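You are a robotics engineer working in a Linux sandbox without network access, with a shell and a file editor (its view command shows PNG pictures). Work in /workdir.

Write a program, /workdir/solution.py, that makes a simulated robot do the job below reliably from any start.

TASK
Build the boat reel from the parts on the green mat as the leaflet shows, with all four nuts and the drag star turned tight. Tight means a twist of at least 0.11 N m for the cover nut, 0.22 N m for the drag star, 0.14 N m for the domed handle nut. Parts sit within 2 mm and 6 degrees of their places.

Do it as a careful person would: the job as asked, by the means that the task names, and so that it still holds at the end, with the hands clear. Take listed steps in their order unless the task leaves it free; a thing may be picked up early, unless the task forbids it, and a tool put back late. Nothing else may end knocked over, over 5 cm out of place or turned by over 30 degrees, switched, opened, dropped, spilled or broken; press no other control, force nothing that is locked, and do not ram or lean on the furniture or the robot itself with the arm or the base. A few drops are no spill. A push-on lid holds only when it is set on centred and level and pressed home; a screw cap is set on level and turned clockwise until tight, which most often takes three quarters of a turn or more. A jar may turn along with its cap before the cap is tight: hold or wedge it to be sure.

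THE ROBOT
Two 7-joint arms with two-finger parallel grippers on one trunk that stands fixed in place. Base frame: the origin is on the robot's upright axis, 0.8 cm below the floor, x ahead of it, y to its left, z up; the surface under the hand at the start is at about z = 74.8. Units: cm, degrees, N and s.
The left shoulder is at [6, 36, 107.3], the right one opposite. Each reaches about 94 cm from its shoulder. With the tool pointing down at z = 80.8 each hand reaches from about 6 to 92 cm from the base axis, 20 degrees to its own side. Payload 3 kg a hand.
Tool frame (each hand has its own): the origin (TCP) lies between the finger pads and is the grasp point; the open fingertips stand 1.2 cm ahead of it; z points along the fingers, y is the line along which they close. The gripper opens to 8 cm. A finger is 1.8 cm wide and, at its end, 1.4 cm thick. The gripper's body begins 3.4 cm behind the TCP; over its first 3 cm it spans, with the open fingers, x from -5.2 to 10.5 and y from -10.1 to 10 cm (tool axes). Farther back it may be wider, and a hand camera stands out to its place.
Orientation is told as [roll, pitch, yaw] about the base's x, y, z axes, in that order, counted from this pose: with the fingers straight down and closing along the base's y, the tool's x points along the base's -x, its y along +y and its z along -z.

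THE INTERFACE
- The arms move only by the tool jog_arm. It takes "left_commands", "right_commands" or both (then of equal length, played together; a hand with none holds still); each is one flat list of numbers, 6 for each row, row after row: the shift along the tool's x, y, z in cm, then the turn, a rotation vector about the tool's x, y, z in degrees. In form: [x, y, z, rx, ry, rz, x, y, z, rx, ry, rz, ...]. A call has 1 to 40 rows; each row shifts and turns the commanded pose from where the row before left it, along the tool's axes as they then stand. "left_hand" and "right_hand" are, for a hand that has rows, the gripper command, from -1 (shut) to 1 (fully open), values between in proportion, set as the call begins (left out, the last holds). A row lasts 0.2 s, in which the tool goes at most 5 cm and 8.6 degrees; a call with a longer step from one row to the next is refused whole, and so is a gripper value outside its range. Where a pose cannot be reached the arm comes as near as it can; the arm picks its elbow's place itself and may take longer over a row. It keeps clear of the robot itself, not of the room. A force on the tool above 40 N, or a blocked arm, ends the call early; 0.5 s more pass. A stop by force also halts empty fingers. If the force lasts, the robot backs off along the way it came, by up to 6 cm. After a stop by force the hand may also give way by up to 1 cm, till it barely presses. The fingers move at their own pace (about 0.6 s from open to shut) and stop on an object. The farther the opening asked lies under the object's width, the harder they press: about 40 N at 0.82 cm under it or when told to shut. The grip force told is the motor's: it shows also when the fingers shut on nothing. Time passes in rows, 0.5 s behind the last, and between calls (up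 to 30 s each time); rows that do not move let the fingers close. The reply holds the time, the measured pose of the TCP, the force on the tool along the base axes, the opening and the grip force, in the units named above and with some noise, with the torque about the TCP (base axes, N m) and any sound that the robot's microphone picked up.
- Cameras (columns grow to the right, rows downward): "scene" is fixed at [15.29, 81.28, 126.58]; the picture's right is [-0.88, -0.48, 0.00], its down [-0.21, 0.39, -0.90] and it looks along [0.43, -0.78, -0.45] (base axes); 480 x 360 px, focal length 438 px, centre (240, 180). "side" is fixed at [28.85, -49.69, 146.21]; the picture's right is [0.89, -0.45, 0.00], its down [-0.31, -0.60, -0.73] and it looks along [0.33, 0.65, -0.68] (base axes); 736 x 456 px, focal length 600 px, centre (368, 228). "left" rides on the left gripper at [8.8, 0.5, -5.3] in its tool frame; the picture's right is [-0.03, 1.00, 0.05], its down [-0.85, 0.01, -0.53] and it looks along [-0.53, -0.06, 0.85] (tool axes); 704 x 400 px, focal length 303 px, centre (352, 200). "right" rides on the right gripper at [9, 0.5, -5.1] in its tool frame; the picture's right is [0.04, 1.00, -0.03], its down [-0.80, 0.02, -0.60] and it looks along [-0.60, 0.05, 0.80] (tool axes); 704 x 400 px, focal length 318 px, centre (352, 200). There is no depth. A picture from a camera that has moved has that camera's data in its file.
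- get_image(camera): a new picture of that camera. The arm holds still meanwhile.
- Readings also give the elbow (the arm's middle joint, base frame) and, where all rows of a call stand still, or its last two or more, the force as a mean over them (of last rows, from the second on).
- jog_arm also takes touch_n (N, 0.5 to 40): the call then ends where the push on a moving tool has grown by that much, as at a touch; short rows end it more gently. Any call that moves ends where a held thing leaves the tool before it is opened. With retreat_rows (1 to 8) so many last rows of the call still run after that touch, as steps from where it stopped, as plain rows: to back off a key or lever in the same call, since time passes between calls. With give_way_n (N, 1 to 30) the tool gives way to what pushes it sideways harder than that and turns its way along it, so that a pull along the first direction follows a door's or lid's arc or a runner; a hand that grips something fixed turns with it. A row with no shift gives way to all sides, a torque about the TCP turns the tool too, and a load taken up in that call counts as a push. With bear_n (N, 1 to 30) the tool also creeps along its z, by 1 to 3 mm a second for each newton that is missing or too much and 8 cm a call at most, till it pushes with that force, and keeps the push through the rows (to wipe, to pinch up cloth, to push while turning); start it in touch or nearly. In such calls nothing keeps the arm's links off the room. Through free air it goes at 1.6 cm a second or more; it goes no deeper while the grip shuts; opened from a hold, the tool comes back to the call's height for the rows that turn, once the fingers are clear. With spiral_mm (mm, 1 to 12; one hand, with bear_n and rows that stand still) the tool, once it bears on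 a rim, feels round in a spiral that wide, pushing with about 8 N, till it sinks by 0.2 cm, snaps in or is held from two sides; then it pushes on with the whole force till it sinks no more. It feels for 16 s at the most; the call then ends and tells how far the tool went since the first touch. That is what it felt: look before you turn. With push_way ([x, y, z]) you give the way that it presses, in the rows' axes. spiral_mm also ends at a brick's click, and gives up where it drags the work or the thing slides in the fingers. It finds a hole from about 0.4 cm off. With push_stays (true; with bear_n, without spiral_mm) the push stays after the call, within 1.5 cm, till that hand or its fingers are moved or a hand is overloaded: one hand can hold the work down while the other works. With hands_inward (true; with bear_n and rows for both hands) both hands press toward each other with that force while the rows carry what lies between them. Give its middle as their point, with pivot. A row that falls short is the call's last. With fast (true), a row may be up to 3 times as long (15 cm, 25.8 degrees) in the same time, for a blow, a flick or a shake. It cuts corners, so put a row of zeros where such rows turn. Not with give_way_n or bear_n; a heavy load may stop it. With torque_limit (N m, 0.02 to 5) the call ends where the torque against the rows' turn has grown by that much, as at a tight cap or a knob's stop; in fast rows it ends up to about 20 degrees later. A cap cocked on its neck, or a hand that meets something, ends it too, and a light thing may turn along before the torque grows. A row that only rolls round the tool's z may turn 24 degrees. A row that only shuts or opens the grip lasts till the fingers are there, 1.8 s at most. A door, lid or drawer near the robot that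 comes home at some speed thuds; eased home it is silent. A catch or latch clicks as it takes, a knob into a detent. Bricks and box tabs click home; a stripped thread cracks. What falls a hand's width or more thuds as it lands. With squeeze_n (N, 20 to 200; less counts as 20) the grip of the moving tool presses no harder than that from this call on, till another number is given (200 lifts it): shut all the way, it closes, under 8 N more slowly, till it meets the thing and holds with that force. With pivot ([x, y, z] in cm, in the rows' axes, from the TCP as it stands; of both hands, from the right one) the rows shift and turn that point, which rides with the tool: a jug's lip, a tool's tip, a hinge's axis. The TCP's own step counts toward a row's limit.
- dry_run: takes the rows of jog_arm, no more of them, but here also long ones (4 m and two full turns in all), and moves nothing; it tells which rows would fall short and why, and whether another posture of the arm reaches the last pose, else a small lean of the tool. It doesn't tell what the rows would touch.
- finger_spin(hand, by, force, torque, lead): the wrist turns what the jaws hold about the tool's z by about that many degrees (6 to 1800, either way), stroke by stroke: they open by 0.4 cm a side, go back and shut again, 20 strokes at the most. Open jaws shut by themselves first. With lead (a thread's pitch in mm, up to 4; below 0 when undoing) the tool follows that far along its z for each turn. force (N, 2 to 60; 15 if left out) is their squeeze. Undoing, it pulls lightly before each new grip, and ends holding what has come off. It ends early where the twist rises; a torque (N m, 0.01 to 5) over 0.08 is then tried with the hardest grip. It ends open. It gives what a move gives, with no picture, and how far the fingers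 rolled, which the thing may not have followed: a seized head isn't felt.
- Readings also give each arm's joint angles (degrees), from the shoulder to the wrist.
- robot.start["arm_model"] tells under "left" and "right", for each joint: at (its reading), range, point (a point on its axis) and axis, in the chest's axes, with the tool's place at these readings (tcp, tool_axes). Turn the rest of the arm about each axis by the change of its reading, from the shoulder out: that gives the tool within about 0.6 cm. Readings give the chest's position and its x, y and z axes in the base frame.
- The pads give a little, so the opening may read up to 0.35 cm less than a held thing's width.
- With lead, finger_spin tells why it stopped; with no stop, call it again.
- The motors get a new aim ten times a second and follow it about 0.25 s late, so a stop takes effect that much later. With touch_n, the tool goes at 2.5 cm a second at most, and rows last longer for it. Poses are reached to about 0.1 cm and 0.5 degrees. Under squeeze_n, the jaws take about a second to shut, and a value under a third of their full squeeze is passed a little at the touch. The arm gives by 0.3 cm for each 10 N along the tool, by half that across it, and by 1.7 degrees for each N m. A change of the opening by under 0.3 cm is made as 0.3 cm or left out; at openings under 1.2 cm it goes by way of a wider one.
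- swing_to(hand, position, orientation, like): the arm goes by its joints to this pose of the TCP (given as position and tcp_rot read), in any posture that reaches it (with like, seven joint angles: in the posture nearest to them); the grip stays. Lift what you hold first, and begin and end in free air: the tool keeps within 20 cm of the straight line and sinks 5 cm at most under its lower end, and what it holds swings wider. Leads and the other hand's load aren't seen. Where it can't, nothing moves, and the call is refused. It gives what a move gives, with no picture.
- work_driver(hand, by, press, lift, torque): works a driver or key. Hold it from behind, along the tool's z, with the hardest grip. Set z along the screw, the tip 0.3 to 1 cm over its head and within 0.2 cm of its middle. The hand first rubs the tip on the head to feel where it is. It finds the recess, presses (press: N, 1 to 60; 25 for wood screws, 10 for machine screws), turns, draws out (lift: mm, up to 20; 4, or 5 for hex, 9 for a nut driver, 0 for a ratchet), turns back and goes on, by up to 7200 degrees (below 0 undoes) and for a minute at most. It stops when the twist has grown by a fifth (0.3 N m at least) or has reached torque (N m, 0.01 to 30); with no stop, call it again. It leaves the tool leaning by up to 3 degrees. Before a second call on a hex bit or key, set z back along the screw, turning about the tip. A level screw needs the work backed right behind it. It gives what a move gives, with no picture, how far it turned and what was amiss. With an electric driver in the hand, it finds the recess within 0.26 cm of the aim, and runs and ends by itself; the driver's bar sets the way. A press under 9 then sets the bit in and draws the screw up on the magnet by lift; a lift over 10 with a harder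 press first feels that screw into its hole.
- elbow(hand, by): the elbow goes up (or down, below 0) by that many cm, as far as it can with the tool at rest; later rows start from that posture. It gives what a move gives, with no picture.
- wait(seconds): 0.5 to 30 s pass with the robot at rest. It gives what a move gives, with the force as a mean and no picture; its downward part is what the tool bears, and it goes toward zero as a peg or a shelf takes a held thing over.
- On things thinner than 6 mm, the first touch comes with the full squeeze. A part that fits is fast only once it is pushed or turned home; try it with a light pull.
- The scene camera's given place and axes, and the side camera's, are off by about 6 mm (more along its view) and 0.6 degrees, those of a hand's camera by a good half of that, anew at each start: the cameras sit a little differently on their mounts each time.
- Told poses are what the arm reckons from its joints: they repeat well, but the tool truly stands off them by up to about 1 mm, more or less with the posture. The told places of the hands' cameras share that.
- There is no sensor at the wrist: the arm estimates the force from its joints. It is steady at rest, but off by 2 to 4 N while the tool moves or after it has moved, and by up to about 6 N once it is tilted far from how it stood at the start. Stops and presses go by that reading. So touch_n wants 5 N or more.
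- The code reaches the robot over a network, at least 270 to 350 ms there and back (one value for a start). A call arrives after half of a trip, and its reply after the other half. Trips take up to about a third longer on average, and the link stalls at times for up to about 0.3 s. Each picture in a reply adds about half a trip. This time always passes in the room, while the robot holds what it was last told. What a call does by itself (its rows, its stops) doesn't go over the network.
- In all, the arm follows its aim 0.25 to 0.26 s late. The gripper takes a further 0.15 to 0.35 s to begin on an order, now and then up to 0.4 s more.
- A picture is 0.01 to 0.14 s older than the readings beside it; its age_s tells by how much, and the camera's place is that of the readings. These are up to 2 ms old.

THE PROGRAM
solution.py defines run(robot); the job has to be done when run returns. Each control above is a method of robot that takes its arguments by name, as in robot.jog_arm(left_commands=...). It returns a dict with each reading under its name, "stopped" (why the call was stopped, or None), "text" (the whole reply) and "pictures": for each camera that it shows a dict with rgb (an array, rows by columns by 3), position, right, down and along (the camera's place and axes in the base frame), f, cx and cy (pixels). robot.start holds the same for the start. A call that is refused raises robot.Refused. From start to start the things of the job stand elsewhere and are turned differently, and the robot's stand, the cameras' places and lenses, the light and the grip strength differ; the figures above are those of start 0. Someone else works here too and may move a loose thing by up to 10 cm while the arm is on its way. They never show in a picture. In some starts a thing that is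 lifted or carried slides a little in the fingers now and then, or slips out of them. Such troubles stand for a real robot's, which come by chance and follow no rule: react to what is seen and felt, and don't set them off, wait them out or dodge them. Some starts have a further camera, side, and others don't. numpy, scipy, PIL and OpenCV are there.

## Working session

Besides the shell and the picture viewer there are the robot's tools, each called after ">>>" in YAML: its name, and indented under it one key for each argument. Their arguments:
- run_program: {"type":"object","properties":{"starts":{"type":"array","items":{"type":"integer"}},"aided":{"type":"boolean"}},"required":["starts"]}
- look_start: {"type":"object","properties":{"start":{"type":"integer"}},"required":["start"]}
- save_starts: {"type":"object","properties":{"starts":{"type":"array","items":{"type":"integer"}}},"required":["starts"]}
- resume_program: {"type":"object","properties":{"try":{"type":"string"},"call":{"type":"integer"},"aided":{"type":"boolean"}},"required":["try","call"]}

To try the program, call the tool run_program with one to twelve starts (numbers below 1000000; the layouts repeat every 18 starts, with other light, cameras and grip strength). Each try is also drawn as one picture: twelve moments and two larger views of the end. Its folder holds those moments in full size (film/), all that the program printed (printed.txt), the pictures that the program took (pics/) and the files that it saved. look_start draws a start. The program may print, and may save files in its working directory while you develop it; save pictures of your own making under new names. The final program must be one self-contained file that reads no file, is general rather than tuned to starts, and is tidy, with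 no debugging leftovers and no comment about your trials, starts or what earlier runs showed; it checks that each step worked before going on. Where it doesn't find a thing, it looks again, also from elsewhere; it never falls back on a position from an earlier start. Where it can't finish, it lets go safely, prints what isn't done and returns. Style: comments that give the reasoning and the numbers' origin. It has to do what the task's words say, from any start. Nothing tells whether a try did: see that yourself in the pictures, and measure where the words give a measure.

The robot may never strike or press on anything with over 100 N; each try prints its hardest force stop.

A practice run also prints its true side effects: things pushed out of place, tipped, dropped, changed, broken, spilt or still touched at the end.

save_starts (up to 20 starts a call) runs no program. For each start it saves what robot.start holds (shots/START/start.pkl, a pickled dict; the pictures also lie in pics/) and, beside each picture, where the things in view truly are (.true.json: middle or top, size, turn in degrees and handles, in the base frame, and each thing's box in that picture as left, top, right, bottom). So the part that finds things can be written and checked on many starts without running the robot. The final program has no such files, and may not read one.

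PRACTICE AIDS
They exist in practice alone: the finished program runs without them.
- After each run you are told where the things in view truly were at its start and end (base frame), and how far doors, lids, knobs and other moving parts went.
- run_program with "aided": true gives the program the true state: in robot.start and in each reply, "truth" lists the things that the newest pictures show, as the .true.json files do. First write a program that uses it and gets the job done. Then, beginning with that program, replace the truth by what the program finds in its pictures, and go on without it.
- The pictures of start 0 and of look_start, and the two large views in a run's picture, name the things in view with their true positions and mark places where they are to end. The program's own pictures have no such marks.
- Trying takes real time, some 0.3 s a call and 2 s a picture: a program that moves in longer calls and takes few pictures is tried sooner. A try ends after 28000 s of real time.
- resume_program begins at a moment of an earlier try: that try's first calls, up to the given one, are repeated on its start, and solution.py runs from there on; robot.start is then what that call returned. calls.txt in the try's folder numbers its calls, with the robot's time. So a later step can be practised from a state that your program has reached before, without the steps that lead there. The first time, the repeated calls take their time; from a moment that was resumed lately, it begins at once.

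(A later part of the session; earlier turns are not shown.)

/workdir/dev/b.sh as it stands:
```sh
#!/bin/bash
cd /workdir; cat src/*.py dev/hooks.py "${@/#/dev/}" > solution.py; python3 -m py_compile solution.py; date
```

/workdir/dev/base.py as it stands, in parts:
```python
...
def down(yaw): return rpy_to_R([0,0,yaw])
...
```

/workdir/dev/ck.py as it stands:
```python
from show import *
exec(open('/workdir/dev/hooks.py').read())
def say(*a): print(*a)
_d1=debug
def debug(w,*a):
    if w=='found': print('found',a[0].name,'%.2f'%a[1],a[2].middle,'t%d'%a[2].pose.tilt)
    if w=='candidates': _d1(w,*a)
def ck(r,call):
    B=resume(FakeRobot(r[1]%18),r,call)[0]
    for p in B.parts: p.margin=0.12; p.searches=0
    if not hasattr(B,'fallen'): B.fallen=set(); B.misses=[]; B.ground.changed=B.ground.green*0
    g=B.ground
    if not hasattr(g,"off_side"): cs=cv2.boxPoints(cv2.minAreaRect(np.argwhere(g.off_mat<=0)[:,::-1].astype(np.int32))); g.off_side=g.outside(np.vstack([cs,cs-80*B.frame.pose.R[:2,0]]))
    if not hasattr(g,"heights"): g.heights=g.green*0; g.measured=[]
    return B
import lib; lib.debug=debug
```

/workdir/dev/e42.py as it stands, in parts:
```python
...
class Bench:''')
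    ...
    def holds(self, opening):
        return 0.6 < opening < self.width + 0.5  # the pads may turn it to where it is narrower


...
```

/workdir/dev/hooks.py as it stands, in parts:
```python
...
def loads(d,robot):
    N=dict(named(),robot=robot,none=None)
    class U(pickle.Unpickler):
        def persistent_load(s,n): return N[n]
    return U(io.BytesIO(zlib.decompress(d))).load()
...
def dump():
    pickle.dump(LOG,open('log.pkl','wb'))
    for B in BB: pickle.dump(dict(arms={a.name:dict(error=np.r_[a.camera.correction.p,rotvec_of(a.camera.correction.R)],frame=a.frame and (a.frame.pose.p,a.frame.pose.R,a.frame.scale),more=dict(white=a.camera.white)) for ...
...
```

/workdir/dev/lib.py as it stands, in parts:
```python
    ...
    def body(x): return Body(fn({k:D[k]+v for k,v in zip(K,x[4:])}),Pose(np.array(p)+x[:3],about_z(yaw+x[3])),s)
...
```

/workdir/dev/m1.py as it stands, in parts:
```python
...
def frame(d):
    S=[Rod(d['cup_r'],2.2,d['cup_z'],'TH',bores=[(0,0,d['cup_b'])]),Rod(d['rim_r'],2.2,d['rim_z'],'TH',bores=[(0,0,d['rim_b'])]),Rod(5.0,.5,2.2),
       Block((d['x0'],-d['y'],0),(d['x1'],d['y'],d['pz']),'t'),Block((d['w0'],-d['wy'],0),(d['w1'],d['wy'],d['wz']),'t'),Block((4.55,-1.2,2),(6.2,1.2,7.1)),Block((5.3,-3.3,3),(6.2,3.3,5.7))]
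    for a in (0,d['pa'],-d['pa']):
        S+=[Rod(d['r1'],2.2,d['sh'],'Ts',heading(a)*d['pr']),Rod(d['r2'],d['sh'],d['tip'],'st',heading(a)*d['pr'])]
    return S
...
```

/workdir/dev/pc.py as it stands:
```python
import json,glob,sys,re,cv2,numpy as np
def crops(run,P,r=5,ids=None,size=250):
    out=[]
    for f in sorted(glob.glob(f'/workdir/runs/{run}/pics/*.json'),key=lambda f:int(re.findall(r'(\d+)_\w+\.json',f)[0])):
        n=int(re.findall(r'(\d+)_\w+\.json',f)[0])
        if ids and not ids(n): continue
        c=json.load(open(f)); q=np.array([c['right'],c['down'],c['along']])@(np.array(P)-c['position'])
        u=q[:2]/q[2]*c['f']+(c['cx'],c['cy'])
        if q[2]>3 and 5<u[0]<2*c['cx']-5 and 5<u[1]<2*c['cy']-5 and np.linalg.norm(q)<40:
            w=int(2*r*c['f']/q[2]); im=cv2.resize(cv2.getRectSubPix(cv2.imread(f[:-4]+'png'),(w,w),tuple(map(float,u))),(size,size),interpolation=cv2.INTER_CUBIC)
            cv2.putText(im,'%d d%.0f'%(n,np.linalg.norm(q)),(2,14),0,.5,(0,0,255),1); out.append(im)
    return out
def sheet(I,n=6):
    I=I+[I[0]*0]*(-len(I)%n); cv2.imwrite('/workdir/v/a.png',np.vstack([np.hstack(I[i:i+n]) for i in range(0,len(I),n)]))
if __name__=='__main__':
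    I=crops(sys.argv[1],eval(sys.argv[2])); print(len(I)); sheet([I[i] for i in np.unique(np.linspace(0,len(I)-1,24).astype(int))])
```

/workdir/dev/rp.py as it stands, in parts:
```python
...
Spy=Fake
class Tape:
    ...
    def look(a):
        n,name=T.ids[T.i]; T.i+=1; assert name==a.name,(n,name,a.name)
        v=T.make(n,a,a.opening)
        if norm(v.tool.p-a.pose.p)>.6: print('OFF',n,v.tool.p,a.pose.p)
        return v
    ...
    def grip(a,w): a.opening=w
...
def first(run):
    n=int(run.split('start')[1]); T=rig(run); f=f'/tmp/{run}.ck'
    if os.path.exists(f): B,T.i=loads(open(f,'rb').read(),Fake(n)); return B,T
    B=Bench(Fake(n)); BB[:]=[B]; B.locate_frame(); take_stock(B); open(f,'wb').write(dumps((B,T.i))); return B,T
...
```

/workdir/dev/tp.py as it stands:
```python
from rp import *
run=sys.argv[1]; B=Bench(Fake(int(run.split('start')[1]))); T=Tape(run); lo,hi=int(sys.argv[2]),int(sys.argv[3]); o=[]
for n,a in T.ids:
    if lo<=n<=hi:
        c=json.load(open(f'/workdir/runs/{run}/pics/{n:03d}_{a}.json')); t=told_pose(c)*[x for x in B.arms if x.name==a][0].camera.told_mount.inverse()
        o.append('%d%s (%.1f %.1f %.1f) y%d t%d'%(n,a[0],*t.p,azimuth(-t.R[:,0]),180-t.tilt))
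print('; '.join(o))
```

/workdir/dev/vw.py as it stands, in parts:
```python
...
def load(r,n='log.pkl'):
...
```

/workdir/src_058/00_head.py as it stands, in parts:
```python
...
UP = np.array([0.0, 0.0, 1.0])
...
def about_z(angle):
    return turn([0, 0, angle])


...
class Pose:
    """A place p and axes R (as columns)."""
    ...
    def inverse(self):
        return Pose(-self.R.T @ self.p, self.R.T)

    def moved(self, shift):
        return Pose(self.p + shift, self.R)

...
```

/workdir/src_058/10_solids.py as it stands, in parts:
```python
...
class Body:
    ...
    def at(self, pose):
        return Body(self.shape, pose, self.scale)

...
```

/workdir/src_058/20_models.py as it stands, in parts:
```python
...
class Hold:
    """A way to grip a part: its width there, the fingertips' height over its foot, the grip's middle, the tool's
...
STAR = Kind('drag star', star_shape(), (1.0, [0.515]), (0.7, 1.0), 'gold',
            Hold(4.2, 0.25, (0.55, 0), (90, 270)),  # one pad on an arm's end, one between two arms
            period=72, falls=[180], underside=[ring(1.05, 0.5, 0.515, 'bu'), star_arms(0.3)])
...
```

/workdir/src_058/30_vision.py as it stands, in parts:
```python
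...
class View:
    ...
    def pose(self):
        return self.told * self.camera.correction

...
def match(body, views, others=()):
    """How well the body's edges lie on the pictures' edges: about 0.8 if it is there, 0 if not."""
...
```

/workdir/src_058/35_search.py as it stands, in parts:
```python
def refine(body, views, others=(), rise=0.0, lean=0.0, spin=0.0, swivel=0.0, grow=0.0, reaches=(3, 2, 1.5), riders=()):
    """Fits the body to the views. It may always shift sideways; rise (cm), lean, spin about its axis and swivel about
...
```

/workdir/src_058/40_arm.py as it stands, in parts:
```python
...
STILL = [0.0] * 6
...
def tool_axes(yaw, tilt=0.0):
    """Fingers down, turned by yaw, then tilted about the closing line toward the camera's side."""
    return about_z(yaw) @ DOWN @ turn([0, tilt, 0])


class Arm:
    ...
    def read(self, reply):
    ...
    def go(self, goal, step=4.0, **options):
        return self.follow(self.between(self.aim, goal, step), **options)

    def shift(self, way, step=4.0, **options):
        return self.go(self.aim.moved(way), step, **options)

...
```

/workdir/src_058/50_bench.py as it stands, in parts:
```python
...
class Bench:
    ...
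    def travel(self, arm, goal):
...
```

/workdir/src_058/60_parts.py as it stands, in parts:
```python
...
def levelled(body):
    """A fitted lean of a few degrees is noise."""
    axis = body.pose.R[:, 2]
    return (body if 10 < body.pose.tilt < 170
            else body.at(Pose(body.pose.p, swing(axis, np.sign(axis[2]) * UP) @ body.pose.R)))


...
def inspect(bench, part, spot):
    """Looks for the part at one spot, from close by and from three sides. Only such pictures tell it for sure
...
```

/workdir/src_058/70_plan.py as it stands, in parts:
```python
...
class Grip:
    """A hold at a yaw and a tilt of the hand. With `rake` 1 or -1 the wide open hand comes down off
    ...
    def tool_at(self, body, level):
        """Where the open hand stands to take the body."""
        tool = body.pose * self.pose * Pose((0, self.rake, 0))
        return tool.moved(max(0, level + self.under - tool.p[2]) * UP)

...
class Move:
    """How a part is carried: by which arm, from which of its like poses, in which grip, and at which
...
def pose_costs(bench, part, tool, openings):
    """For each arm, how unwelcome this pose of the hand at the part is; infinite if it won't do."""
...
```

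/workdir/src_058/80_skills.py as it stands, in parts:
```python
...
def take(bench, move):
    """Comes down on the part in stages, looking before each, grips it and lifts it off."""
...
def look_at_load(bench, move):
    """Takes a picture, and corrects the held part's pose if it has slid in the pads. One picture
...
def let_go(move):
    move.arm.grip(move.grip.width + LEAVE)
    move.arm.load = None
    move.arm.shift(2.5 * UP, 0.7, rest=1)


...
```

View /workdir/v/a.png

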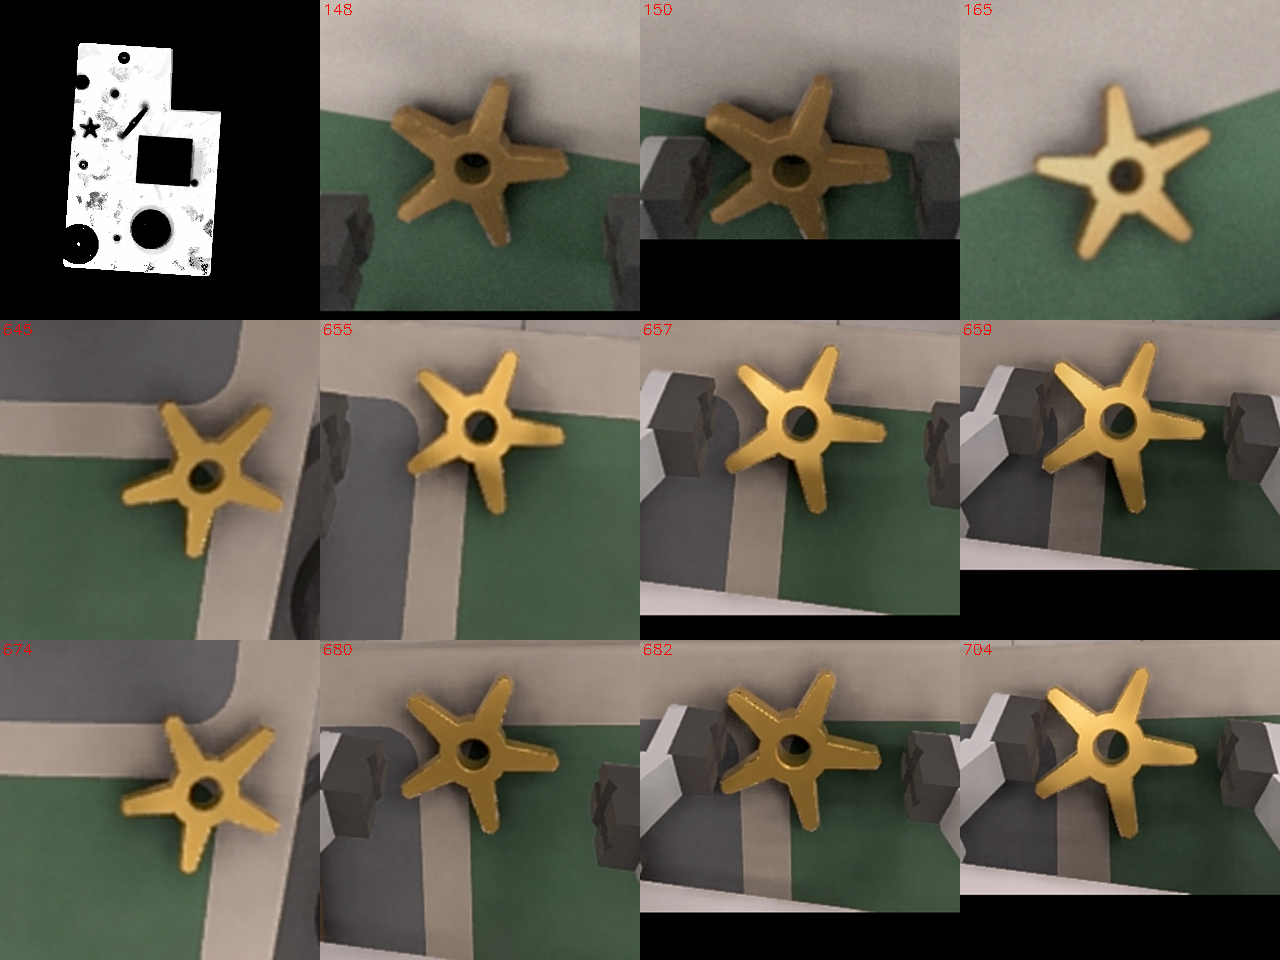

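```bash
cd /workdir/dev; grep -n "'mat'\|def unlike\|def tints" -A3 ../src/*.py | cut -c1-190; python3 tp.py 058_start186 380 700; python3 pc.py 058_start186 "(81.8,-2.9,75)"; cat > x_w.py <<'E'
def run(robot):
    robot=Spy(robot); VERBOSE[0]=True
    for k in range(3): robot.jog_arm(left_commands=STILL*3,left_hand=-1)
    robot.get_image(camera='left')
    robot.jog_arm(left_commands=[0,0,-.5,0,0,0]*4+STILL*2)
    robot.get_image(camera='left')
E
./b.sh x_w.py
```

```text
../src/30_vision.py:39:COLOURS = {'mat': [(-0.37, -0.27, -0.1), (0.07, 0.1, 0.35)], 'gold': [(0.26, -0.87, 0.3), (0.09, 0.27, 0.3)],
../src/30_vision.py-40-           'steel': [(0.03, -0.06, 0.55), (0.06, 0.07, 0.25)], 'dark': [(0.04, -0.05, -0.68), (0.06, 0.08, 0.25)],
../src/30_vision.py-41-           'red': [(0.63, -0.1, -0.2), (0.18, 0.08, 0.35)], 'blue': [(-0.28, 0.47, -0.38), (0.12, 0.13, 0.35)]}
../src/30_vision.py-42-
--
../src/30_vision.py:90:    def tints(self, points):
../src/30_vision.py-91-        red, green, blue = np.moveaxis(np.log(sample(self.smooth, self.project(points)) + 8), -1, 0)
../src/30_vision.py-92-        return np.stack([red - green, blue - green, green], -1) - self.camera.white
../src/30_vision.py-93-
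../src/30_vision.py:94:    def unlike(self, points, colour, leeway=1):
../src/30_vision.py-95-        """By how many spreads the picture at these points differs from the colour."""
../src/30_vision.py-96-        middle, spread = COLOURS[colour]
../src/30_vision.py-97-        return norm((self.tints(points) - middle) / spread / leeway)
--
../src/37_finding.py:45:            green += weight * (view.unlike(self.points, 'mat') < 3)
../src/37_finding.py-46-        self.green = green / total
../src/37_finding.py-47-        self.room = (ndimage.distance_transform_edt(self.green > 0.4) * self.CELL).astype(np.float32)
../src/37_finding.py-48-
384r (76.9 -22.8 88.9) y-75 t31; 386r (68.9 -26.9 88.9) y-34 t32; 388r (72.0 -28.2 88.9) y138 t32; 392r (78.3 -15.7 85.7) y-164 t10; 394r (78.9 -23.4 85.7) y-31 t9; 396r (79.4 -26.6 84.3) y-172 t22; 399r (81.6 -19.4 85.0) y146 t11; 401r (81.6 -19.4 78.6) y146 t11; 405r (81.6 -19.4 75.7) y146 t12; 407r (81.6 -19.4 75.7) y146 t12; 410r (59.7 -2.4 82.0) y-5 t12; 417r (56.1 0.4 88.9) y35 t31; 419r (59.1 -7.3 88.9) y160 t31; 423l (67.9 4.8 89.0) y15 t31; 425l (65.8 7.9 83.5) y60 t31; 430r (48.5 -2.0 83.4) y170 t31; 432r (57.9 -6.8 84.4) y160 t22; 435r (59.8 -2.3 84.8) y-5 t0; 437r (59.9 -2.3 78.4) y-5 t0; 441r (59.9 -2.4 75.6) y-5 t0; 443r (59.9 -2.4 75.6) y-5 t0; 462l (61.8 11.7 81.7) y-139 t0; 468l (67.3 13.4 83.5) y-62 t31; 470l (50.1 10.3 83.6) y-161 t32; 472l (60.6 4.3 83.6) y-161 t32; 478r (61.7 11.7 85.1) y-168 t6; 480r (61.8 11.6 78.5) y-168 t6; 484r (61.8 11.7 75.7) y-168 t5; 486r (61.7 11.7 75.7) y-168 t5; 489r (70.3 -8.9 95.1) y126 t5; 491r (70.2 -8.8 91.6) y126 t5; 496r (70.2 -8.8 88.9) y125 t5; 498r (70.2 -8.8 96.0) y125 t5; 501r (63.4 0.2 85.4) y-19 t5; 503r (63.5 0.2 78.9) y-20 t6; 505r (63.6 0.1 76.2) y-20 t6; 508r (63.6 0.1 76.2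) y-20 t6; 511r (72.8 -9.4 90.5) y-49 t6; 513r (72.8 -9.4 87.0) y-49 t6; 518r (72.8 -9.3 86.6) y-48 t6; 520r (72.9 -9.3 93.7) y-48 t6; 523r (55.2 -28.5 85.3) y-100 t30; 525r (55.2 -28.6 78.8) y-100 t30; 528r (55.3 -28.6 76.0) y-100 t31; 530r (55.3 -28.6 76.0) y-100 t31; 534r (53.8 -16.4 81.9) y162 t0; 543r (56.2 -25.8 84.8) y39 t5; 545r (56.2 -25.8 78.3) y40 t5; 547r (56.2 -25.9 75.9) y39 t5; 549r (56.2 -25.9 75.9) y39 t5; 552r (70.2 -8.9 95.4) y121 t5; 554r (70.3 -8.9 91.9) y120 t5; 559r (70.3 -8.8 89.0) y120 t5; 561r (70.2 -8.9 96.0) y120 t5; 566r (67.0 -33.3 85.7) y-79 t0; 568r (66.9 -34.3 79.2) y-79 t0; 572r (66.8 -33.7 77.2) y-79 t0; 574r (66.8 -33.7 77.2) y-79 t0; 578r (57.7 3.6 81.8) y161 t0; 585r (57.7 3.5 85.0) y41 t5; 587r (57.8 3.7 78.5) y41 t5; 591r (57.9 3.6 75.7) y41 t5; 596r (56.9 -1.8 88.9) y166 t31; 599l (65.4 7.4 89.2) y-25 t31; 601l (54.4 0.7 89.2) y-35 t32; 606r (57.9 2.2 85.0) y49 t0; 608r (57.9 2.1 78.5) y49 t0; 612r (57.9 2.2 75.6) y49 t0; 614r (57.9 2.2 75.6) y49 t0; 617r (70.4 -8.8 95.1) y30 t0; 619r (70.4 -8.8 91.5) y30 t0; 629r (70.1 -8.9 88.1) y31 t1; 631r (70.1 -8.9 95.1) y31 t1; 633r (53.0 -9.4 83.5) y161 t31; 635r (44.5 -12.7 83.5) y115 t31; 637r (61.3 -21.1 83.5) y14 t32; 641r (53.8 -16.4 84.9) y0 t0; 643r (54.0 -16.3 78.4) y0 t0; 645r (53.9 -16.4 75.8) y0 t0; 647r (53.9 -16.4 75.8) y0 t0; 650r (70.2 -8.9 95.4) y1 t0; 652r (70.3 -8.9 91.9) y1 t0; 657r (70.2 -8.9 88.9) y1 t0; 659r (70.3 -8.8 95.9) y1 t0; 665l (73.4 9.4 87.8) y-20 t5; 667l (73.8 9.4 81.0) y-20 t5; 669l (73.8 9.5 78.5) y-20 t5; 671l (73.7 9.5 78.5) y-20 t6; 675l (72.7 -9.4 98.6) y159 t6; 677l (72.9 -9.5 94.5) y159 t5; 684l (72.9 -9.4 88.9) y158 t6; 686l (72.9 -9.4 95.9) y159 t6; 689r (59.0 -10.9 81.9) y157 t32; 691r (50.8 -14.4 81.8) y110 t32; 693r (58.2 -21.5 82.7) y146 t22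; 696r (59.7 -18.3 84.9) y89 t0; 698r (59.8 -18.3 78.3) y89 t0; 700r (59.8 -18.4 75.9) y89 t0
144
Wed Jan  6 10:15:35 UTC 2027
```

>>> resume_program:
  try: "058_start188"
  call: 150

```text
start 188: the program ran to its end; ended at 480 s after 6 calls; force stops 0; side effects: boat bearing is still touched; picture: runs/060_start188/film.png
truly, at the start (base frame, cm): red sealed bearing middle [48.4, 3.9, 74.0], turned -7.0 degrees; boat reel spool middle [81.7, -11.6, 77.3], turned -76.0 degrees; gear bridge middle [55.3, 33.9, 77.1], turned -67.0 degrees; pinion gear middle [58.8, -16.2, 74.2], turned 133.0 degrees; dark ratchet wheel middle [85.1, -20.1, 75.7], turned 86.0 degrees; brass drive gear middle [51.9, -13.6, 74.0], turned -133.0 degrees; carbon drag disc middle [77.6, -22.0, 75.6], turned -86.0 degrees; pressure plate middle [50.8, 15.4, 74.0], turned 155.0 degrees; gear cover middle [73.0, 25.6, 75.4], turned -129.0 degrees; white spacer sleeve middle [63.6, -8.3, 74.3], turned -74.0 degrees; twin grip handle middle [54.2, -3.6, 75.0], turned -54.0 degrees; cover nut middle [85.5, 2.4, 74.1], turned 131.0 degrees; cover nut middle [59.5, -22.9, 74.1], turned -3.0 degrees; cover nut middle [50.8, 18.0, 74.1], turned 108.0 degrees; drag star middle [84.3, 9.6, 74.0], turned -74.0 degrees; domed handle nut middle [55.7, 3.0, 74.2], turned 93.0 degrees
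truly, at the end (base frame, cm): red sealed bearing middle [70.7, 4.5, 89.3], turned 145.0 degrees; boat reel spool middle [81.7, -11.6, 77.3], turned -76.0 degrees; gear bridge middle [55.3, 33.9, 77.1], turned -67.0 degrees; pinion gear middle [58.8, -16.2, 74.2], turned 133.0 degrees; dark ratchet wheel middle [85.1, -20.1, 75.7], turned 86.0 degrees; brass drive gear middle [51.9, -13.6, 74.0], turned -133.0 degrees; carbon drag disc middle [77.6, -22.0, 75.6], turned -86.0 degrees; pressure plate middle [50.8, 15.4, 74.0], turned 155.0 degrees; gear cover middle [73.0, 25.6, 75.4], turned -129.0 degrees; white spacer sleeve middle [63.6, -8.3, 74.3], turned -74.0 degrees; twin grip handle middle [54.2, -3.6, 75.0], turned -54.0 degrees; cover nut middle [59.6, 15.4, 74.1], turned 23.0 degrees; cover nut middle [59.5, -22.9, 74.1], turned -3.0 degrees; cover nut middle [50.8, 18.0, 74.1], turned 108.0 degrees; drag star middle [83.9, 9.5, 74.0], turned -75.0 degrees; domed handle nut middle [55.7, 3.0, 74.2], turned 93.0 degrees
  [1]  l {'left_hand': -1} [70.76, 4.62, 88.52] [0.0, 0.4, 63.0] F [1.2, -1.8, 2.1] T [0.22, 0.11, -0.13] w 2.0 37.8 
  [2]  l {'left_hand': -1} [70.75, 4.62, 88.52] [0.0, 0.4, 63.0] F [1.2, -1.7, 2.1] T [0.2, 0.11, -0.14] w 2.0 37.8 
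  [3]  l {'left_hand': -1} [70.76, 4.62, 88.52] [0.0, 0.4, 63.0] F [1.2, -1.7, 2.2] T [0.21, 0.1, -0.13] w 2.0 38.1 
  [5]  l  [70.72, 4.58, 90.52] [0.0, 0.4, 63.0] F [0.6, -1.0, 0.1] T [0.16, 0.08, -0.23] w 2.0 38.1
```

```bash
cd /workdir/dev; cat > cn.py <<'E'
import sys,glob,re
def callof(run):
    ids=sorted(int(m[1]) for f in glob.glob(f'/workdir/runs/{run}/pics/*.json') for m in [re.search(r'(\d+)_(left|right)\.json',f)] if m and int(m[1]))
    c=[int(l.split()[0]) for l in open(f'/workdir/runs/{run}/calls.txt') if 'get_image' in l]; assert len(c)==len(ids),(len(c),len(ids))
    return dict(zip(ids,c))
if __name__=='__main__':
    m=callof(sys.argv[1]); print({n:m[int(n)] for n in sys.argv[2:]})
E
python3 cn.py 058_start188 64 138 146 150; python3 cn.py 058_start189 599 607 617 628; python3 cn.py 058_start203 64 666; python3 tp.py 058_start186 700 900
```

```text
{'64': 50, '138': 112, '146': 119, '150': 123}
{'599': 547, '607': 554, '617': 564, '628': 575}
{'64': 51, '666': 612}
700r (59.8 -18.4 75.9) y89 t0; 702r (59.8 -18.4 75.9) y89 t0; 705r (76.7 -10.2 92.1) y-163 t0; 707r (76.9 -10.2 88.4) y-163 t0; 740r (76.9 -10.3 88.7) y86 t0; 743r (76.8 -10.2 95.7) y86 t0; 748l (62.2 -8.4 85.0) y29 t6; 750l (62.4 -8.3 78.5) y29 t6; 752l (62.4 -8.3 76.0) y30 t5; 754l (62.4 -8.3 76.0) y30 t5; 757l (71.6 -5.4 92.2) y-43 t6; 759l (71.8 -5.3 88.5) y-43 t6; 812l (71.8 -5.3 88.8) y-153 t5; 814l (71.8 -5.4 95.8) y-153 t5; 817r (62.8 -7.6 81.8) y159 t31; 819r (52.4 -13.6 81.8) y157 t31; 821r (70.9 -22.9 81.8) y-30 t32; 823r (71.2 -0.7 92.4) y161 t31; 825r (60.5 -8.1 92.4) y159 t32; 827r (71.5 -15.0 92.4) y150 t32; 830r (57.5 -2.4 81.9) y165 t31; 833r (64.8 -12.6 86.1) y-157 t9; 836l (74.6 7.1 81.9) y63 t31; 840l (82.3 11.9 92.0) y162 t32; 842l (69.7 10.8 92.0) y-153 t32; 844l (65.8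 13.5 92.1) y-20 t31; 848r (78.5 -12.9 92.0) y-162 t31; 850r (52.7 -5.4 92.0) y165 t32; 852r (57.0 -26.6 92.0) y10 t32; 854r (69.8 -29.5 92.0) y5 t32; 856r (74.8 -30.1 92.0) y137 t31; 858r (76.0 -26.9 82.7) y7 t22; 860r (59.3 -29.7 81.9) y92 t31; 862r (68.4 -34.3 86.7) y86 t22; 864r (85.5 -8.1 88.7) y-160 t21; 868l (83.6 7.0 81.9) y-152 t32; 870l (75.9 0.8 87.9) y-159 t32; 874r (71.2 -0.6 92.4) y161 t32; 876r (60.6 -8.1 92.4) y159 t32; 878r (71.5 -14.9 92.4) y150 t31; 881r (78.5 -12.9 92.0) y-162 t31; 883r (52.7 -5.5 92.0) y165 t31; 885r (57.0 -26.7 92.0) y10 t31; 887r (69.7 -29.6 92.0) y5 t32; 889r (74.8 -30.1 92.0) y137 t31; 893l (82.3 11.9 92.1) y162 t31; 896l (69.7 10.7 92.0) y-153 t32; 898l (65.8 13.4 92.1) y-20 t32
```

View /workdir/runs/058_start186/film.png

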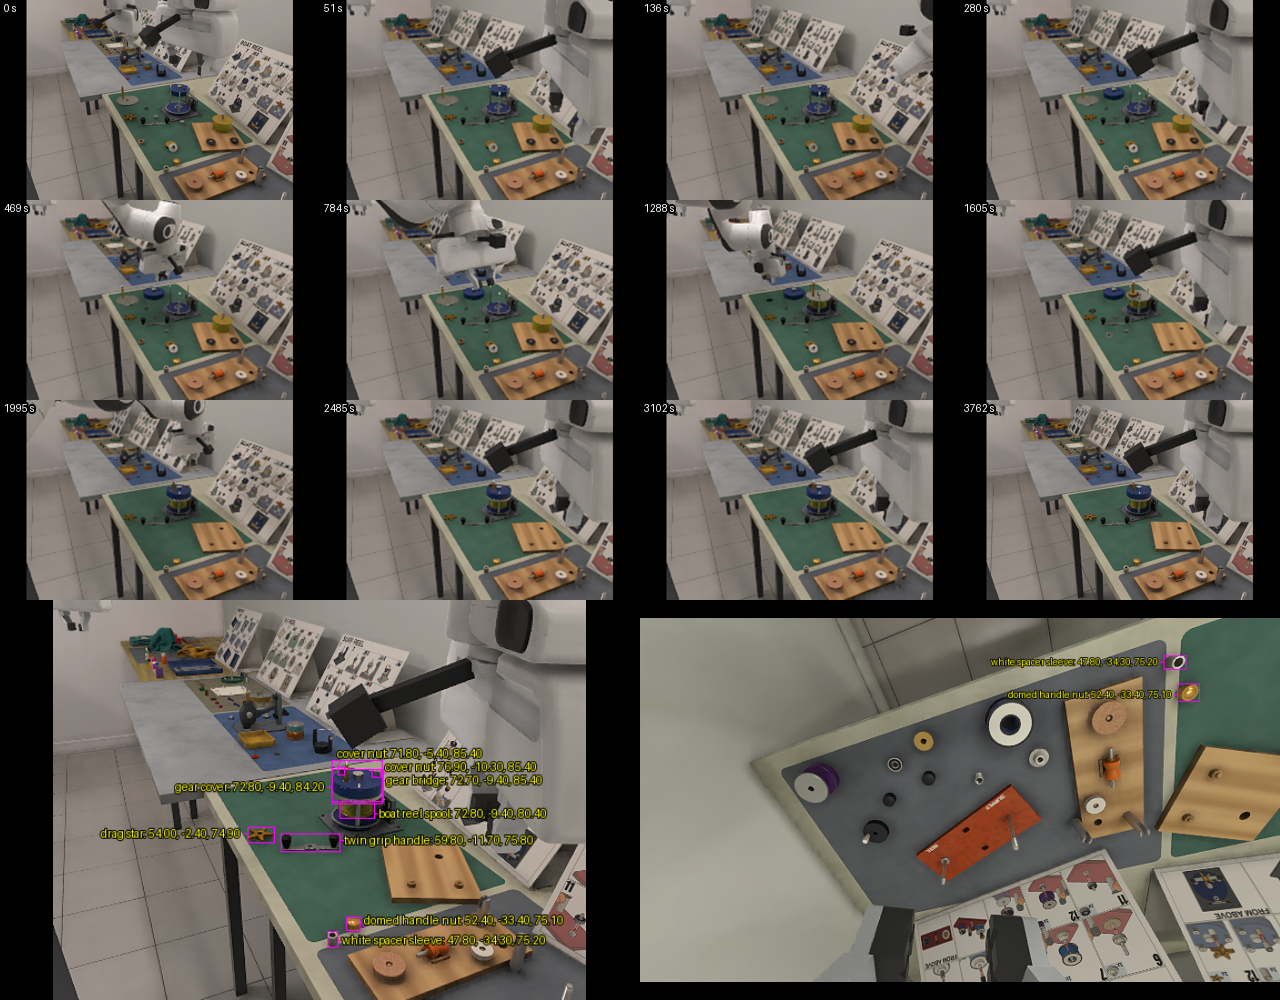

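```bash
cd /workdir/dev; python3 tp.py 058_start186 100 383
```

```text
102r (63.0 -34.4 101.9) y133 t31; 104r (66.1 -31.2 101.9) y133 t31; 106r (59.7 -31.2 101.9) y133 t31; 108r (59.7 -37.6 101.8) y133 t31; 110r (66.1 -37.6 101.8) y133 t31; 115l (86.0 5.5 87.7) y162 t30; 118l (86.0 5.5 81.2) y162 t30; 120l (86.0 5.5 78.8) y162 t30; 122l (86.0 5.5 78.8) y162 t29; 127l (73.8 9.6 84.7) y-140 t29; 137r (68.6 -17.3 84.9) y-89 t12; 139r (68.4 -17.2 78.3) y-89 t12; 142r (68.4 -17.2 76.0) y-89 t12; 144r (68.4 -17.2 76.0) y-89 t12; 147r (59.9 -18.5 82.0) y16 t11; 156r (81.8 -2.9 85.0) y-150 t12; 158r (81.8 -2.9 78.5) y-150 t12; 160r (81.8 -2.9 76.0) y-149 t12; 162r (81.8 -2.9 76.0) y-149 t11; 169r (72.7 0.8 89.0) y115 t32; 172r (77.7 -12.0 93.1) y-161 t10; 176l (81.0 5.0 89.0) y157 t32; 179l (77.7 6.8 86.2) y157 t10; 182r (71.1 0.1 85.8) y115 t31; 185r (74.3 -7.5 94.0) y153 t10; 189r (80.3 -0.9 85.0) y-140 t12; 191r (80.3 -1.0 78.5) y-140 t12; 193r (80.4 -1.0 76.0) y-140 t12; 195r (80.4 -1.0 76.0) y-140 t11; 203r (57.9 -2.0 89.0) y165 t32; 205r (65.9 -6.3 91.2) y157 t9; 208l (74.9 7.4 89.1) y63 t31; 212r (51.3 -8.0 86.0) y-147 t9; 215r (52.6 -5.8 86.0) y32 t10; 217r (50.7 -18.7 86.0) y-158 t10; 221r (57.9 -2.0 89.0) y165 t31; 223r (65.9 -6.4 91.2) y157 t9; 226l (74.9 7.5 89.2) y63 t31; 230r (51.4 -8.0 86.0) y-148 t10; 233r (52.7 -5.8 86.0) y32 t9; 235r (50.6 -18.8 86.0) y-158 t9; 237r (71.3 -0.8 92.3) y161 t31; 240r (60.5 -8.2 92.3) y159 t32; 242r (77.0 -21.0 92.3) y-75 t32; 246r (62.9 -11.0 86.0) y-156 t10; 249r (53.8 -12.8 85.7) y157 t31; 251r (62.4 -21.8 86.0) y-165 t9; 253r (77.2 -13.4 92.8) y-162 t21; 255r (52.8 -5.5 92.0) y165 t31; 257r (56.9 -26.7 91.9) y10 t31; 259r (69.8 -29.6 91.9) y5 t32; 262r (74.8 -30.2 91.9) y137 t31; 266l (82.2 11.6 92.2) y161 t32; 269l (69.7 10.7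 92.1) y-154 t32; 271l (65.8 13.4 92.2) y-20 t32; 276r (58.9 -6.5 86.0) y-150 t10; 279r (60.7 -5.0 86.0) y29 t9; 281r (58.3 -17.4 86.0) y-160 t9; 285r (46.8 -33.8 101.9) y86 t31; 287r (50.0 -30.6 101.9) y86 t31; 289r (43.6 -30.6 101.9) y86 t31; 291r (43.6 -37.0 101.9) y86 t31; 293r (50.0 -36.9 101.9) y87 t31; 296r (49.2 -18.8 85.0) y-10 t0; 298r (49.3 -18.8 78.5) y-10 t0; 301r (49.3 -18.8 76.0) y-9 t0; 303r (49.3 -18.8 75.9) y-9 t0; 306r (72.8 -9.4 89.2) y46 t0; 308r (72.9 -9.4 80.1) y46 t0; 321r (72.9 -9.3 80.8) y45 t0; 323r (72.9 -9.3 87.8) y45 t0; 326r (76.8 -28.8 89.9) y0 t0; 328r (76.9 -28.9 83.5) y0 t0; 330r (76.9 -28.9 81.0) y0 t0; 332r (76.9 -28.9 81.0) y0 t0; 335r (72.7 -9.4 93.9) y111 t0; 337r (72.8 -9.4 85.3) y111 t0; 342r (72.8 -9.4 85.8) y110 t0; 345r (72.8 -9.3 92.8) y110 t0; 348r (59.7 14.2 88.5) y43 t0; 350r (59.9 14.1 82.1) y42 t0; 352r (60.0 14.2 79.6) y42 t0; 354r (60.0 14.2 79.6) y42 t0; 357r (70.2 -8.8 95.7) y98 t0; 359r (70.2 -8.9 92.0) y98 t0; 364r (70.2 -8.7 89.6) y98 t0; 366r (70.2 -8.8 96.6) y98 t0; 370r (73.5 -37.3 86.8) y-86 t0; 372r (73.6 -37.3 80.4) y-86 t0; 375r (73.6 -37.3 77.2) y-86 t0; 377r (73.6 -37.3 77.3) y-86 t0
```

```bash
cd /workdir/dev; python3 - <<'E'
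import glob,re,collections
R=collections.defaultdict(list)
for f in glob.glob('/workdir/runs/*/dbg.txt'):
    cur=None
    for l in open(f):
        m=re.match(r"MOVE (.*?) \('\w+', 'cost [\d.-]+ tilt (-?\d+)",l)
        if m: cur=(m[1],int(m[2])); continue
        m=re.match(r"  gripped \d+ (.*?) -?[\d.]+ w (-?[\d.]+)",l)
        if m and cur: R[cur].append(float(m[2])); cur=None
        if 'did not close' in l and cur: R[cur].append(None); cur=None
for k in sorted({k for k,_ in R}): print(k,' '.join('%d:%d/%d[%s]'%(t,sum(x is not None for x in R[k,t]),len(R[k,t]),'%.2f,%.2f'%(min(x for x in R[k,t] if x is not None),max(x for x in R[k,t] if x is not None)) if any(x is not None for x in R[k,t]) else '') for t in sorted(t for kk,t in R if kk==k)))
E
cat > x_w.py <<'E'
def run(robot):
    robot=Spy(robot); B=loads(open('/tmp/058_start188.ck','rb').read(),robot)[0]; BB[:]=[B]
    for a in B.arms: a.read(robot.start); a.aim=a.pose
    arm=B.active=B.arms[0]; B.frame=arm.frame
    arm.grip(0); print('closed',arm.opening,4.2*B.frame.scale); arm.look(); arm.shift(2.5*UP,.7,rest=2); print('lifted',arm.opening); arm.look()
    B.parts[11].body=B.parts[11].body.at(Pose([59.6,15.4,B.level])); part=B.parts[13]
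    try:
        spot=np.array([58,23,B.level]); down=arm.aim.moved(-2.5*UP); held=down.inverse()*part.body.pose; body=part.body; part.body=None
        goal=Pose([58,23,down.p[2]],tool_axes(70,18)); B.travel(arm,goal.moved(6*UP)); print('carried',arm.opening); arm.look(); arm.go(goal,.5,touch_n=6,rest=1); arm.grip(5.6); arm.shift(4*UP,1)
        part.body=None; inspect(B,part,spot)
        for hold,tilts in ((STAR.holds[0],(0,12,-12,24,30,46)),(Hold(0.7,0.25,(2.55,0),(0,180)),(0,-12,18,30,46,46.1))):
            for tilt in tilts:
                o=[]
                for y in hold.closing[::-1][:1] if tilt in (46.1,18) else hold.closing[:1]:
                    g=Grip(hold,B.frame.scale,y,tilt)
                    for like in range(0,360,72):
                        b=part.body.at(part.body.pose*Pose(R=about_z(like))); o.append((pose_costs(B,part,g.tool_at(b,B.level),(g.width,g.opening))[0],len(o),b,g))
                c,_,b,g=min(o)
                if c==np.inf: print('no',tilt); continue
                g.closed_on=lambda w:True; m=Move(part,arm,b,g)
                try:
                    take(B,m); w=arm.opening; arm.shift(3*UP,2); arm.shift(-3*UP,2,rest=1); v=look_at_load(B,m)
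                    h=arm.load.at(v.tool*arm.load.pose); r=refine(h,[v],[],rise=.5,lean=10,spin=5)
                    print('hold',hold.width,'tilt',tilt,'w %.2f %.2f'%(w-g.width,arm.opening-g.width),'view',v.id,'match %.2f %.2f lean %.1f z %.2f'%(match(h,[v]),match(r,[v]),r.pose.tilt,r.pose.p[2]-B.level))
                    arm.shift(-2.5*UP,.5,touch_n=6); part.body=levelled(arm.load.at(arm.pose*arm.load.pose))
                except Failed as e: print('hold',hold.width,'tilt',tilt,e,arm.opening); part.body=b
                let_go(m)
    except Failed as e: print('GAVE UP',e)
    finally: dump()
E
./b.sh x_w.py; cp /tmp/058_*.ck /workdir/dev/; sed -i "s#/tmp/058#/workdir/dev/058#" x_w.py; sed -i "s#/tmp/{run}#/workdir/dev/{run}#" rp.py; ./b.sh x_w.py; (python3 rp.py 058_start189 > /tmp/189.txt 2>&1; python3 rp.py 058_start186 > /tmp/186.txt 2>&1) > /dev/null 2>&1 &
```

```text
bearing -23:1/1[-0.13,-0.13] -6:2/2[-0.14,-0.14] 0:119/119[-0.20,-0.12] 6:1/1[-0.18,-0.18] 18:6/6[-0.17,-0.15] 47:1/1[-0.14,-0.14]
bridge 0:70/75[-0.05,0.04] 6:13/13[-0.04,-0.00] 18:1/1[-0.02,-0.02]
cover nut -23:5/5[-0.17,-0.09] -20:2/2[-0.15,-0.13] -18:2/2[-0.12,-0.10] -12:4/4[-0.14,-0.10] -6:7/7[-0.15,-0.09] -4:2/2[-0.11,-0.11] 0:219/219[-0.17,-0.04] 6:10/10[-0.17,-0.11] 12:17/17[-0.14,-0.09] 18:9/9[-0.14,-0.09] 24:3/3[-0.13,-0.04] 30:1/1[-0.15,-0.15] 38:1/1[-0.67,-0.67] 39:2/2[-0.13,-0.12] 46:2/2[-0.20,-0.13] 47:8/8[-0.14,-0.10]
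drag disc 0:66/66[-0.27,-0.11] 6:6/6[-0.19,-0.14] 18:4/4[-0.20,-0.14] 24:1/1[-0.18,-0.18]
drag star -12:3/3[0.20,0.25] -6:1/1[0.22,0.22] 0:60/60[0.12,0.25] 6:3/3[0.24,0.27] 12:4/4[0.21,0.23] 24:1/1[0.23,0.23]
drive gear 0:42/42[-0.18,-0.05] 6:24/24[-0.16,-0.08] 12:1/1[-0.16,-0.16] 18:1/1[-0.15,-0.15] 24:1/1[-0.10,-0.10] 38:9/9[-0.15,-0.09]
gear cover 0:59/59[-0.09,-0.03] 6:9/9[-0.08,-0.03] 12:2/2[-0.06,-0.06] 30:5/5[-0.08,-0.04]
handle -12:1/1[-0.10,-0.10] -6:4/4[-0.08,-0.06] 0:49/49[-0.11,-0.03] 6:16/16[-0.09,-0.06] 12:1/1[-0.09,-0.09] 24:3/3[-0.13,-0.08] 30:3/3[-0.15,-0.13] 47:3/3[-0.12,-0.06]
handle nut -23:4/4[-0.11,-0.09] -20:5/5[-0.13,-0.09] -6:6/6[-0.13,-0.07] 0:82/82[-0.15,-0.05] 6:4/4[-0.14,-0.08] 12:5/5[-0.13,-0.11] 38:1/2[-0.14,-0.14] 46:2/2[-0.14,-0.11] 47:4/4[-0.13,-0.10]
pinion -23:2/5[-0.12,-0.10] -20:6/6[-0.15,-0.10] -14:2/2[-0.16,-0.12] 0:34/34[-0.15,-0.02] 6:73/73[-0.19,-0.07] 12:2/2[-0.32,-0.04] 18:2/2[-0.12,-0.12] 24:1/1[-0.09,-0.09] 39:1/1[-0.10,-0.10] 46:1/1[-0.12,-0.12] 47:2/2[-0.13,-0.09]
pressure plate -6:10/12[-0.10,-0.07] 0:74/79[-0.17,-0.04] 6:7/7[-0.12,-0.07] 12:4/5[-0.12,-0.07] 18:2/3[-0.11,-0.09] 24:1/1[-0.08,-0.08] 38:4/4[-0.09,-0.05]
ratchet wheel -18:1/1[-0.18,-0.18] -6:6/6[-0.15,-0.13] 0:70/70[-0.22,-0.09] 6:19/19[-0.18,-0.12] 12:9/9[-0.17,-0.14] 18:9/9[-0.16,-0.12] 24:1/1[-0.14,-0.14] 30:7/7[-0.18,-0.14]
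spacer sleeve -23:2/2[-0.12,-0.10] -20:24/24[-0.15,-0.09] -14:6/6[-0.12,-0.11] -12:1/1[-0.15,-0.15] -6:11/11[-0.14,-0.07] 0:53/53[-0.14,-0.00] 6:16/16[-0.12,-0.08] 12:3/3[-0.11,-0.09] 18:3/3[-0.12,-0.10] 24:4/4[-0.11,-0.09] 30:2/2[-0.11,-0.07] 39:1/1[-0.10,-0.10] 46:1/1[-0.10,-0.10] 47:1/1[-0.11,-0.11]
spool -23:3/3[-0.05,-0.03] -14:1/1[-0.03,-0.03] -6:1/1[-0.05,-0.05] 0:78/78[-0.07,0.05] 6:13/13[-0.04,-0.00] 12:18/18[-0.03,-0.00] 24:6/6[-0.03,-0.01] 30:1/1[-0.05,-0.05] 39:1/1[-0.02,-0.02] 47:0/1[]
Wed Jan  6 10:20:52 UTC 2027
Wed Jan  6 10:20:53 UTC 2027
```

>>> resume_program:
  try: "058_start188"
  call: 123

```text
start 188: the program crashed; ended at 356 s after 0 calls; force stops 0; side effects: the hand isn't clear of boat star; picture: runs/061_start188/film.png
truly, at the start (base frame, cm): red sealed bearing middle [48.4, 3.9, 74.0], turned -7.0 degrees; boat reel spool middle [81.7, -11.6, 77.3], turned -76.0 degrees; gear bridge middle [55.3, 33.9, 77.1], turned -67.0 degrees; pinion gear middle [58.8, -16.2, 74.2], turned 133.0 degrees; dark ratchet wheel middle [85.1, -20.1, 75.7], turned 86.0 degrees; brass drive gear middle [51.9, -13.6, 74.0], turned -133.0 degrees; carbon drag disc middle [77.6, -22.0, 75.6], turned -86.0 degrees; pressure plate middle [50.8, 15.4, 74.0], turned 155.0 degrees; gear cover middle [73.0, 25.6, 75.4], turned -129.0 degrees; white spacer sleeve middle [63.6, -8.3, 74.3], turned -74.0 degrees; twin grip handle middle [54.2, -3.6, 75.0], turned -54.0 degrees; cover nut middle [85.5, 2.4, 74.1], turned 131.0 degrees; cover nut middle [59.5, -22.9, 74.1], turned -3.0 degrees; cover nut middle [50.8, 18.0, 74.1], turned 108.0 degrees; drag star middle [84.3, 9.6, 74.0], turned -74.0 degrees; domed handle nut middle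 [55.7, 3.0, 74.2], turned 93.0 degrees
truly, at the end (base frame, cm): red sealed bearing middle [48.4, 3.9, 74.0], turned -7.0 degrees; boat reel spool middle [81.7, -11.6, 77.3], turned -76.0 degrees; gear bridge middle [55.3, 33.9, 77.1], turned -67.0 degrees; pinion gear middle [58.8, -16.2, 74.2], turned 133.0 degrees; dark ratchet wheel middle [85.1, -20.1, 75.7], turned 86.0 degrees; brass drive gear middle [51.9, -13.6, 74.0], turned -133.0 degrees; carbon drag disc middle [77.6, -22.0, 75.6], turned -86.0 degrees; pressure plate middle [50.8, 15.4, 74.0], turned 155.0 degrees; gear cover middle [73.0, 25.6, 75.4], turned -129.0 degrees; white spacer sleeve middle [63.6, -8.3, 74.3], turned -74.0 degrees; twin grip handle middle [54.2, -3.6, 75.0], turned -54.0 degrees; cover nut middle [59.6, 15.4, 74.1], turned 23.0 degrees; cover nut middle [59.5, -22.9, 74.1], turned -3.0 degrees; cover nut middle [50.8, 18.0, 74.1], turned 108.0 degrees; drag star middle [84.3, 9.6, 74.0], turned -75.0 degrees; domed handle nut middle [55.7, 3.0, 74.2], turned 93.0 degrees
Traceback (most recent call last):
  File "solution.py", line 2714, in run
    robot=Spy(robot); B=loads(open('/workdir/dev/058_start188.ck','rb').read(),robot)[0]; BB[:]=[B]
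                        ~~~~~^^^^^^^^^^^^^^^^^^^^^^^^^^^^^^^^^^^^^^^^^^^^^^^^^^^^^^^^
  File "solution.py", line 2680, in loads
    return U(io.BytesIO(zlib.decompress(d))).load()
           ~~~~~~~~~~~~~~~~~~~~~~~~~~~~~~~~~~~~~~^^
```

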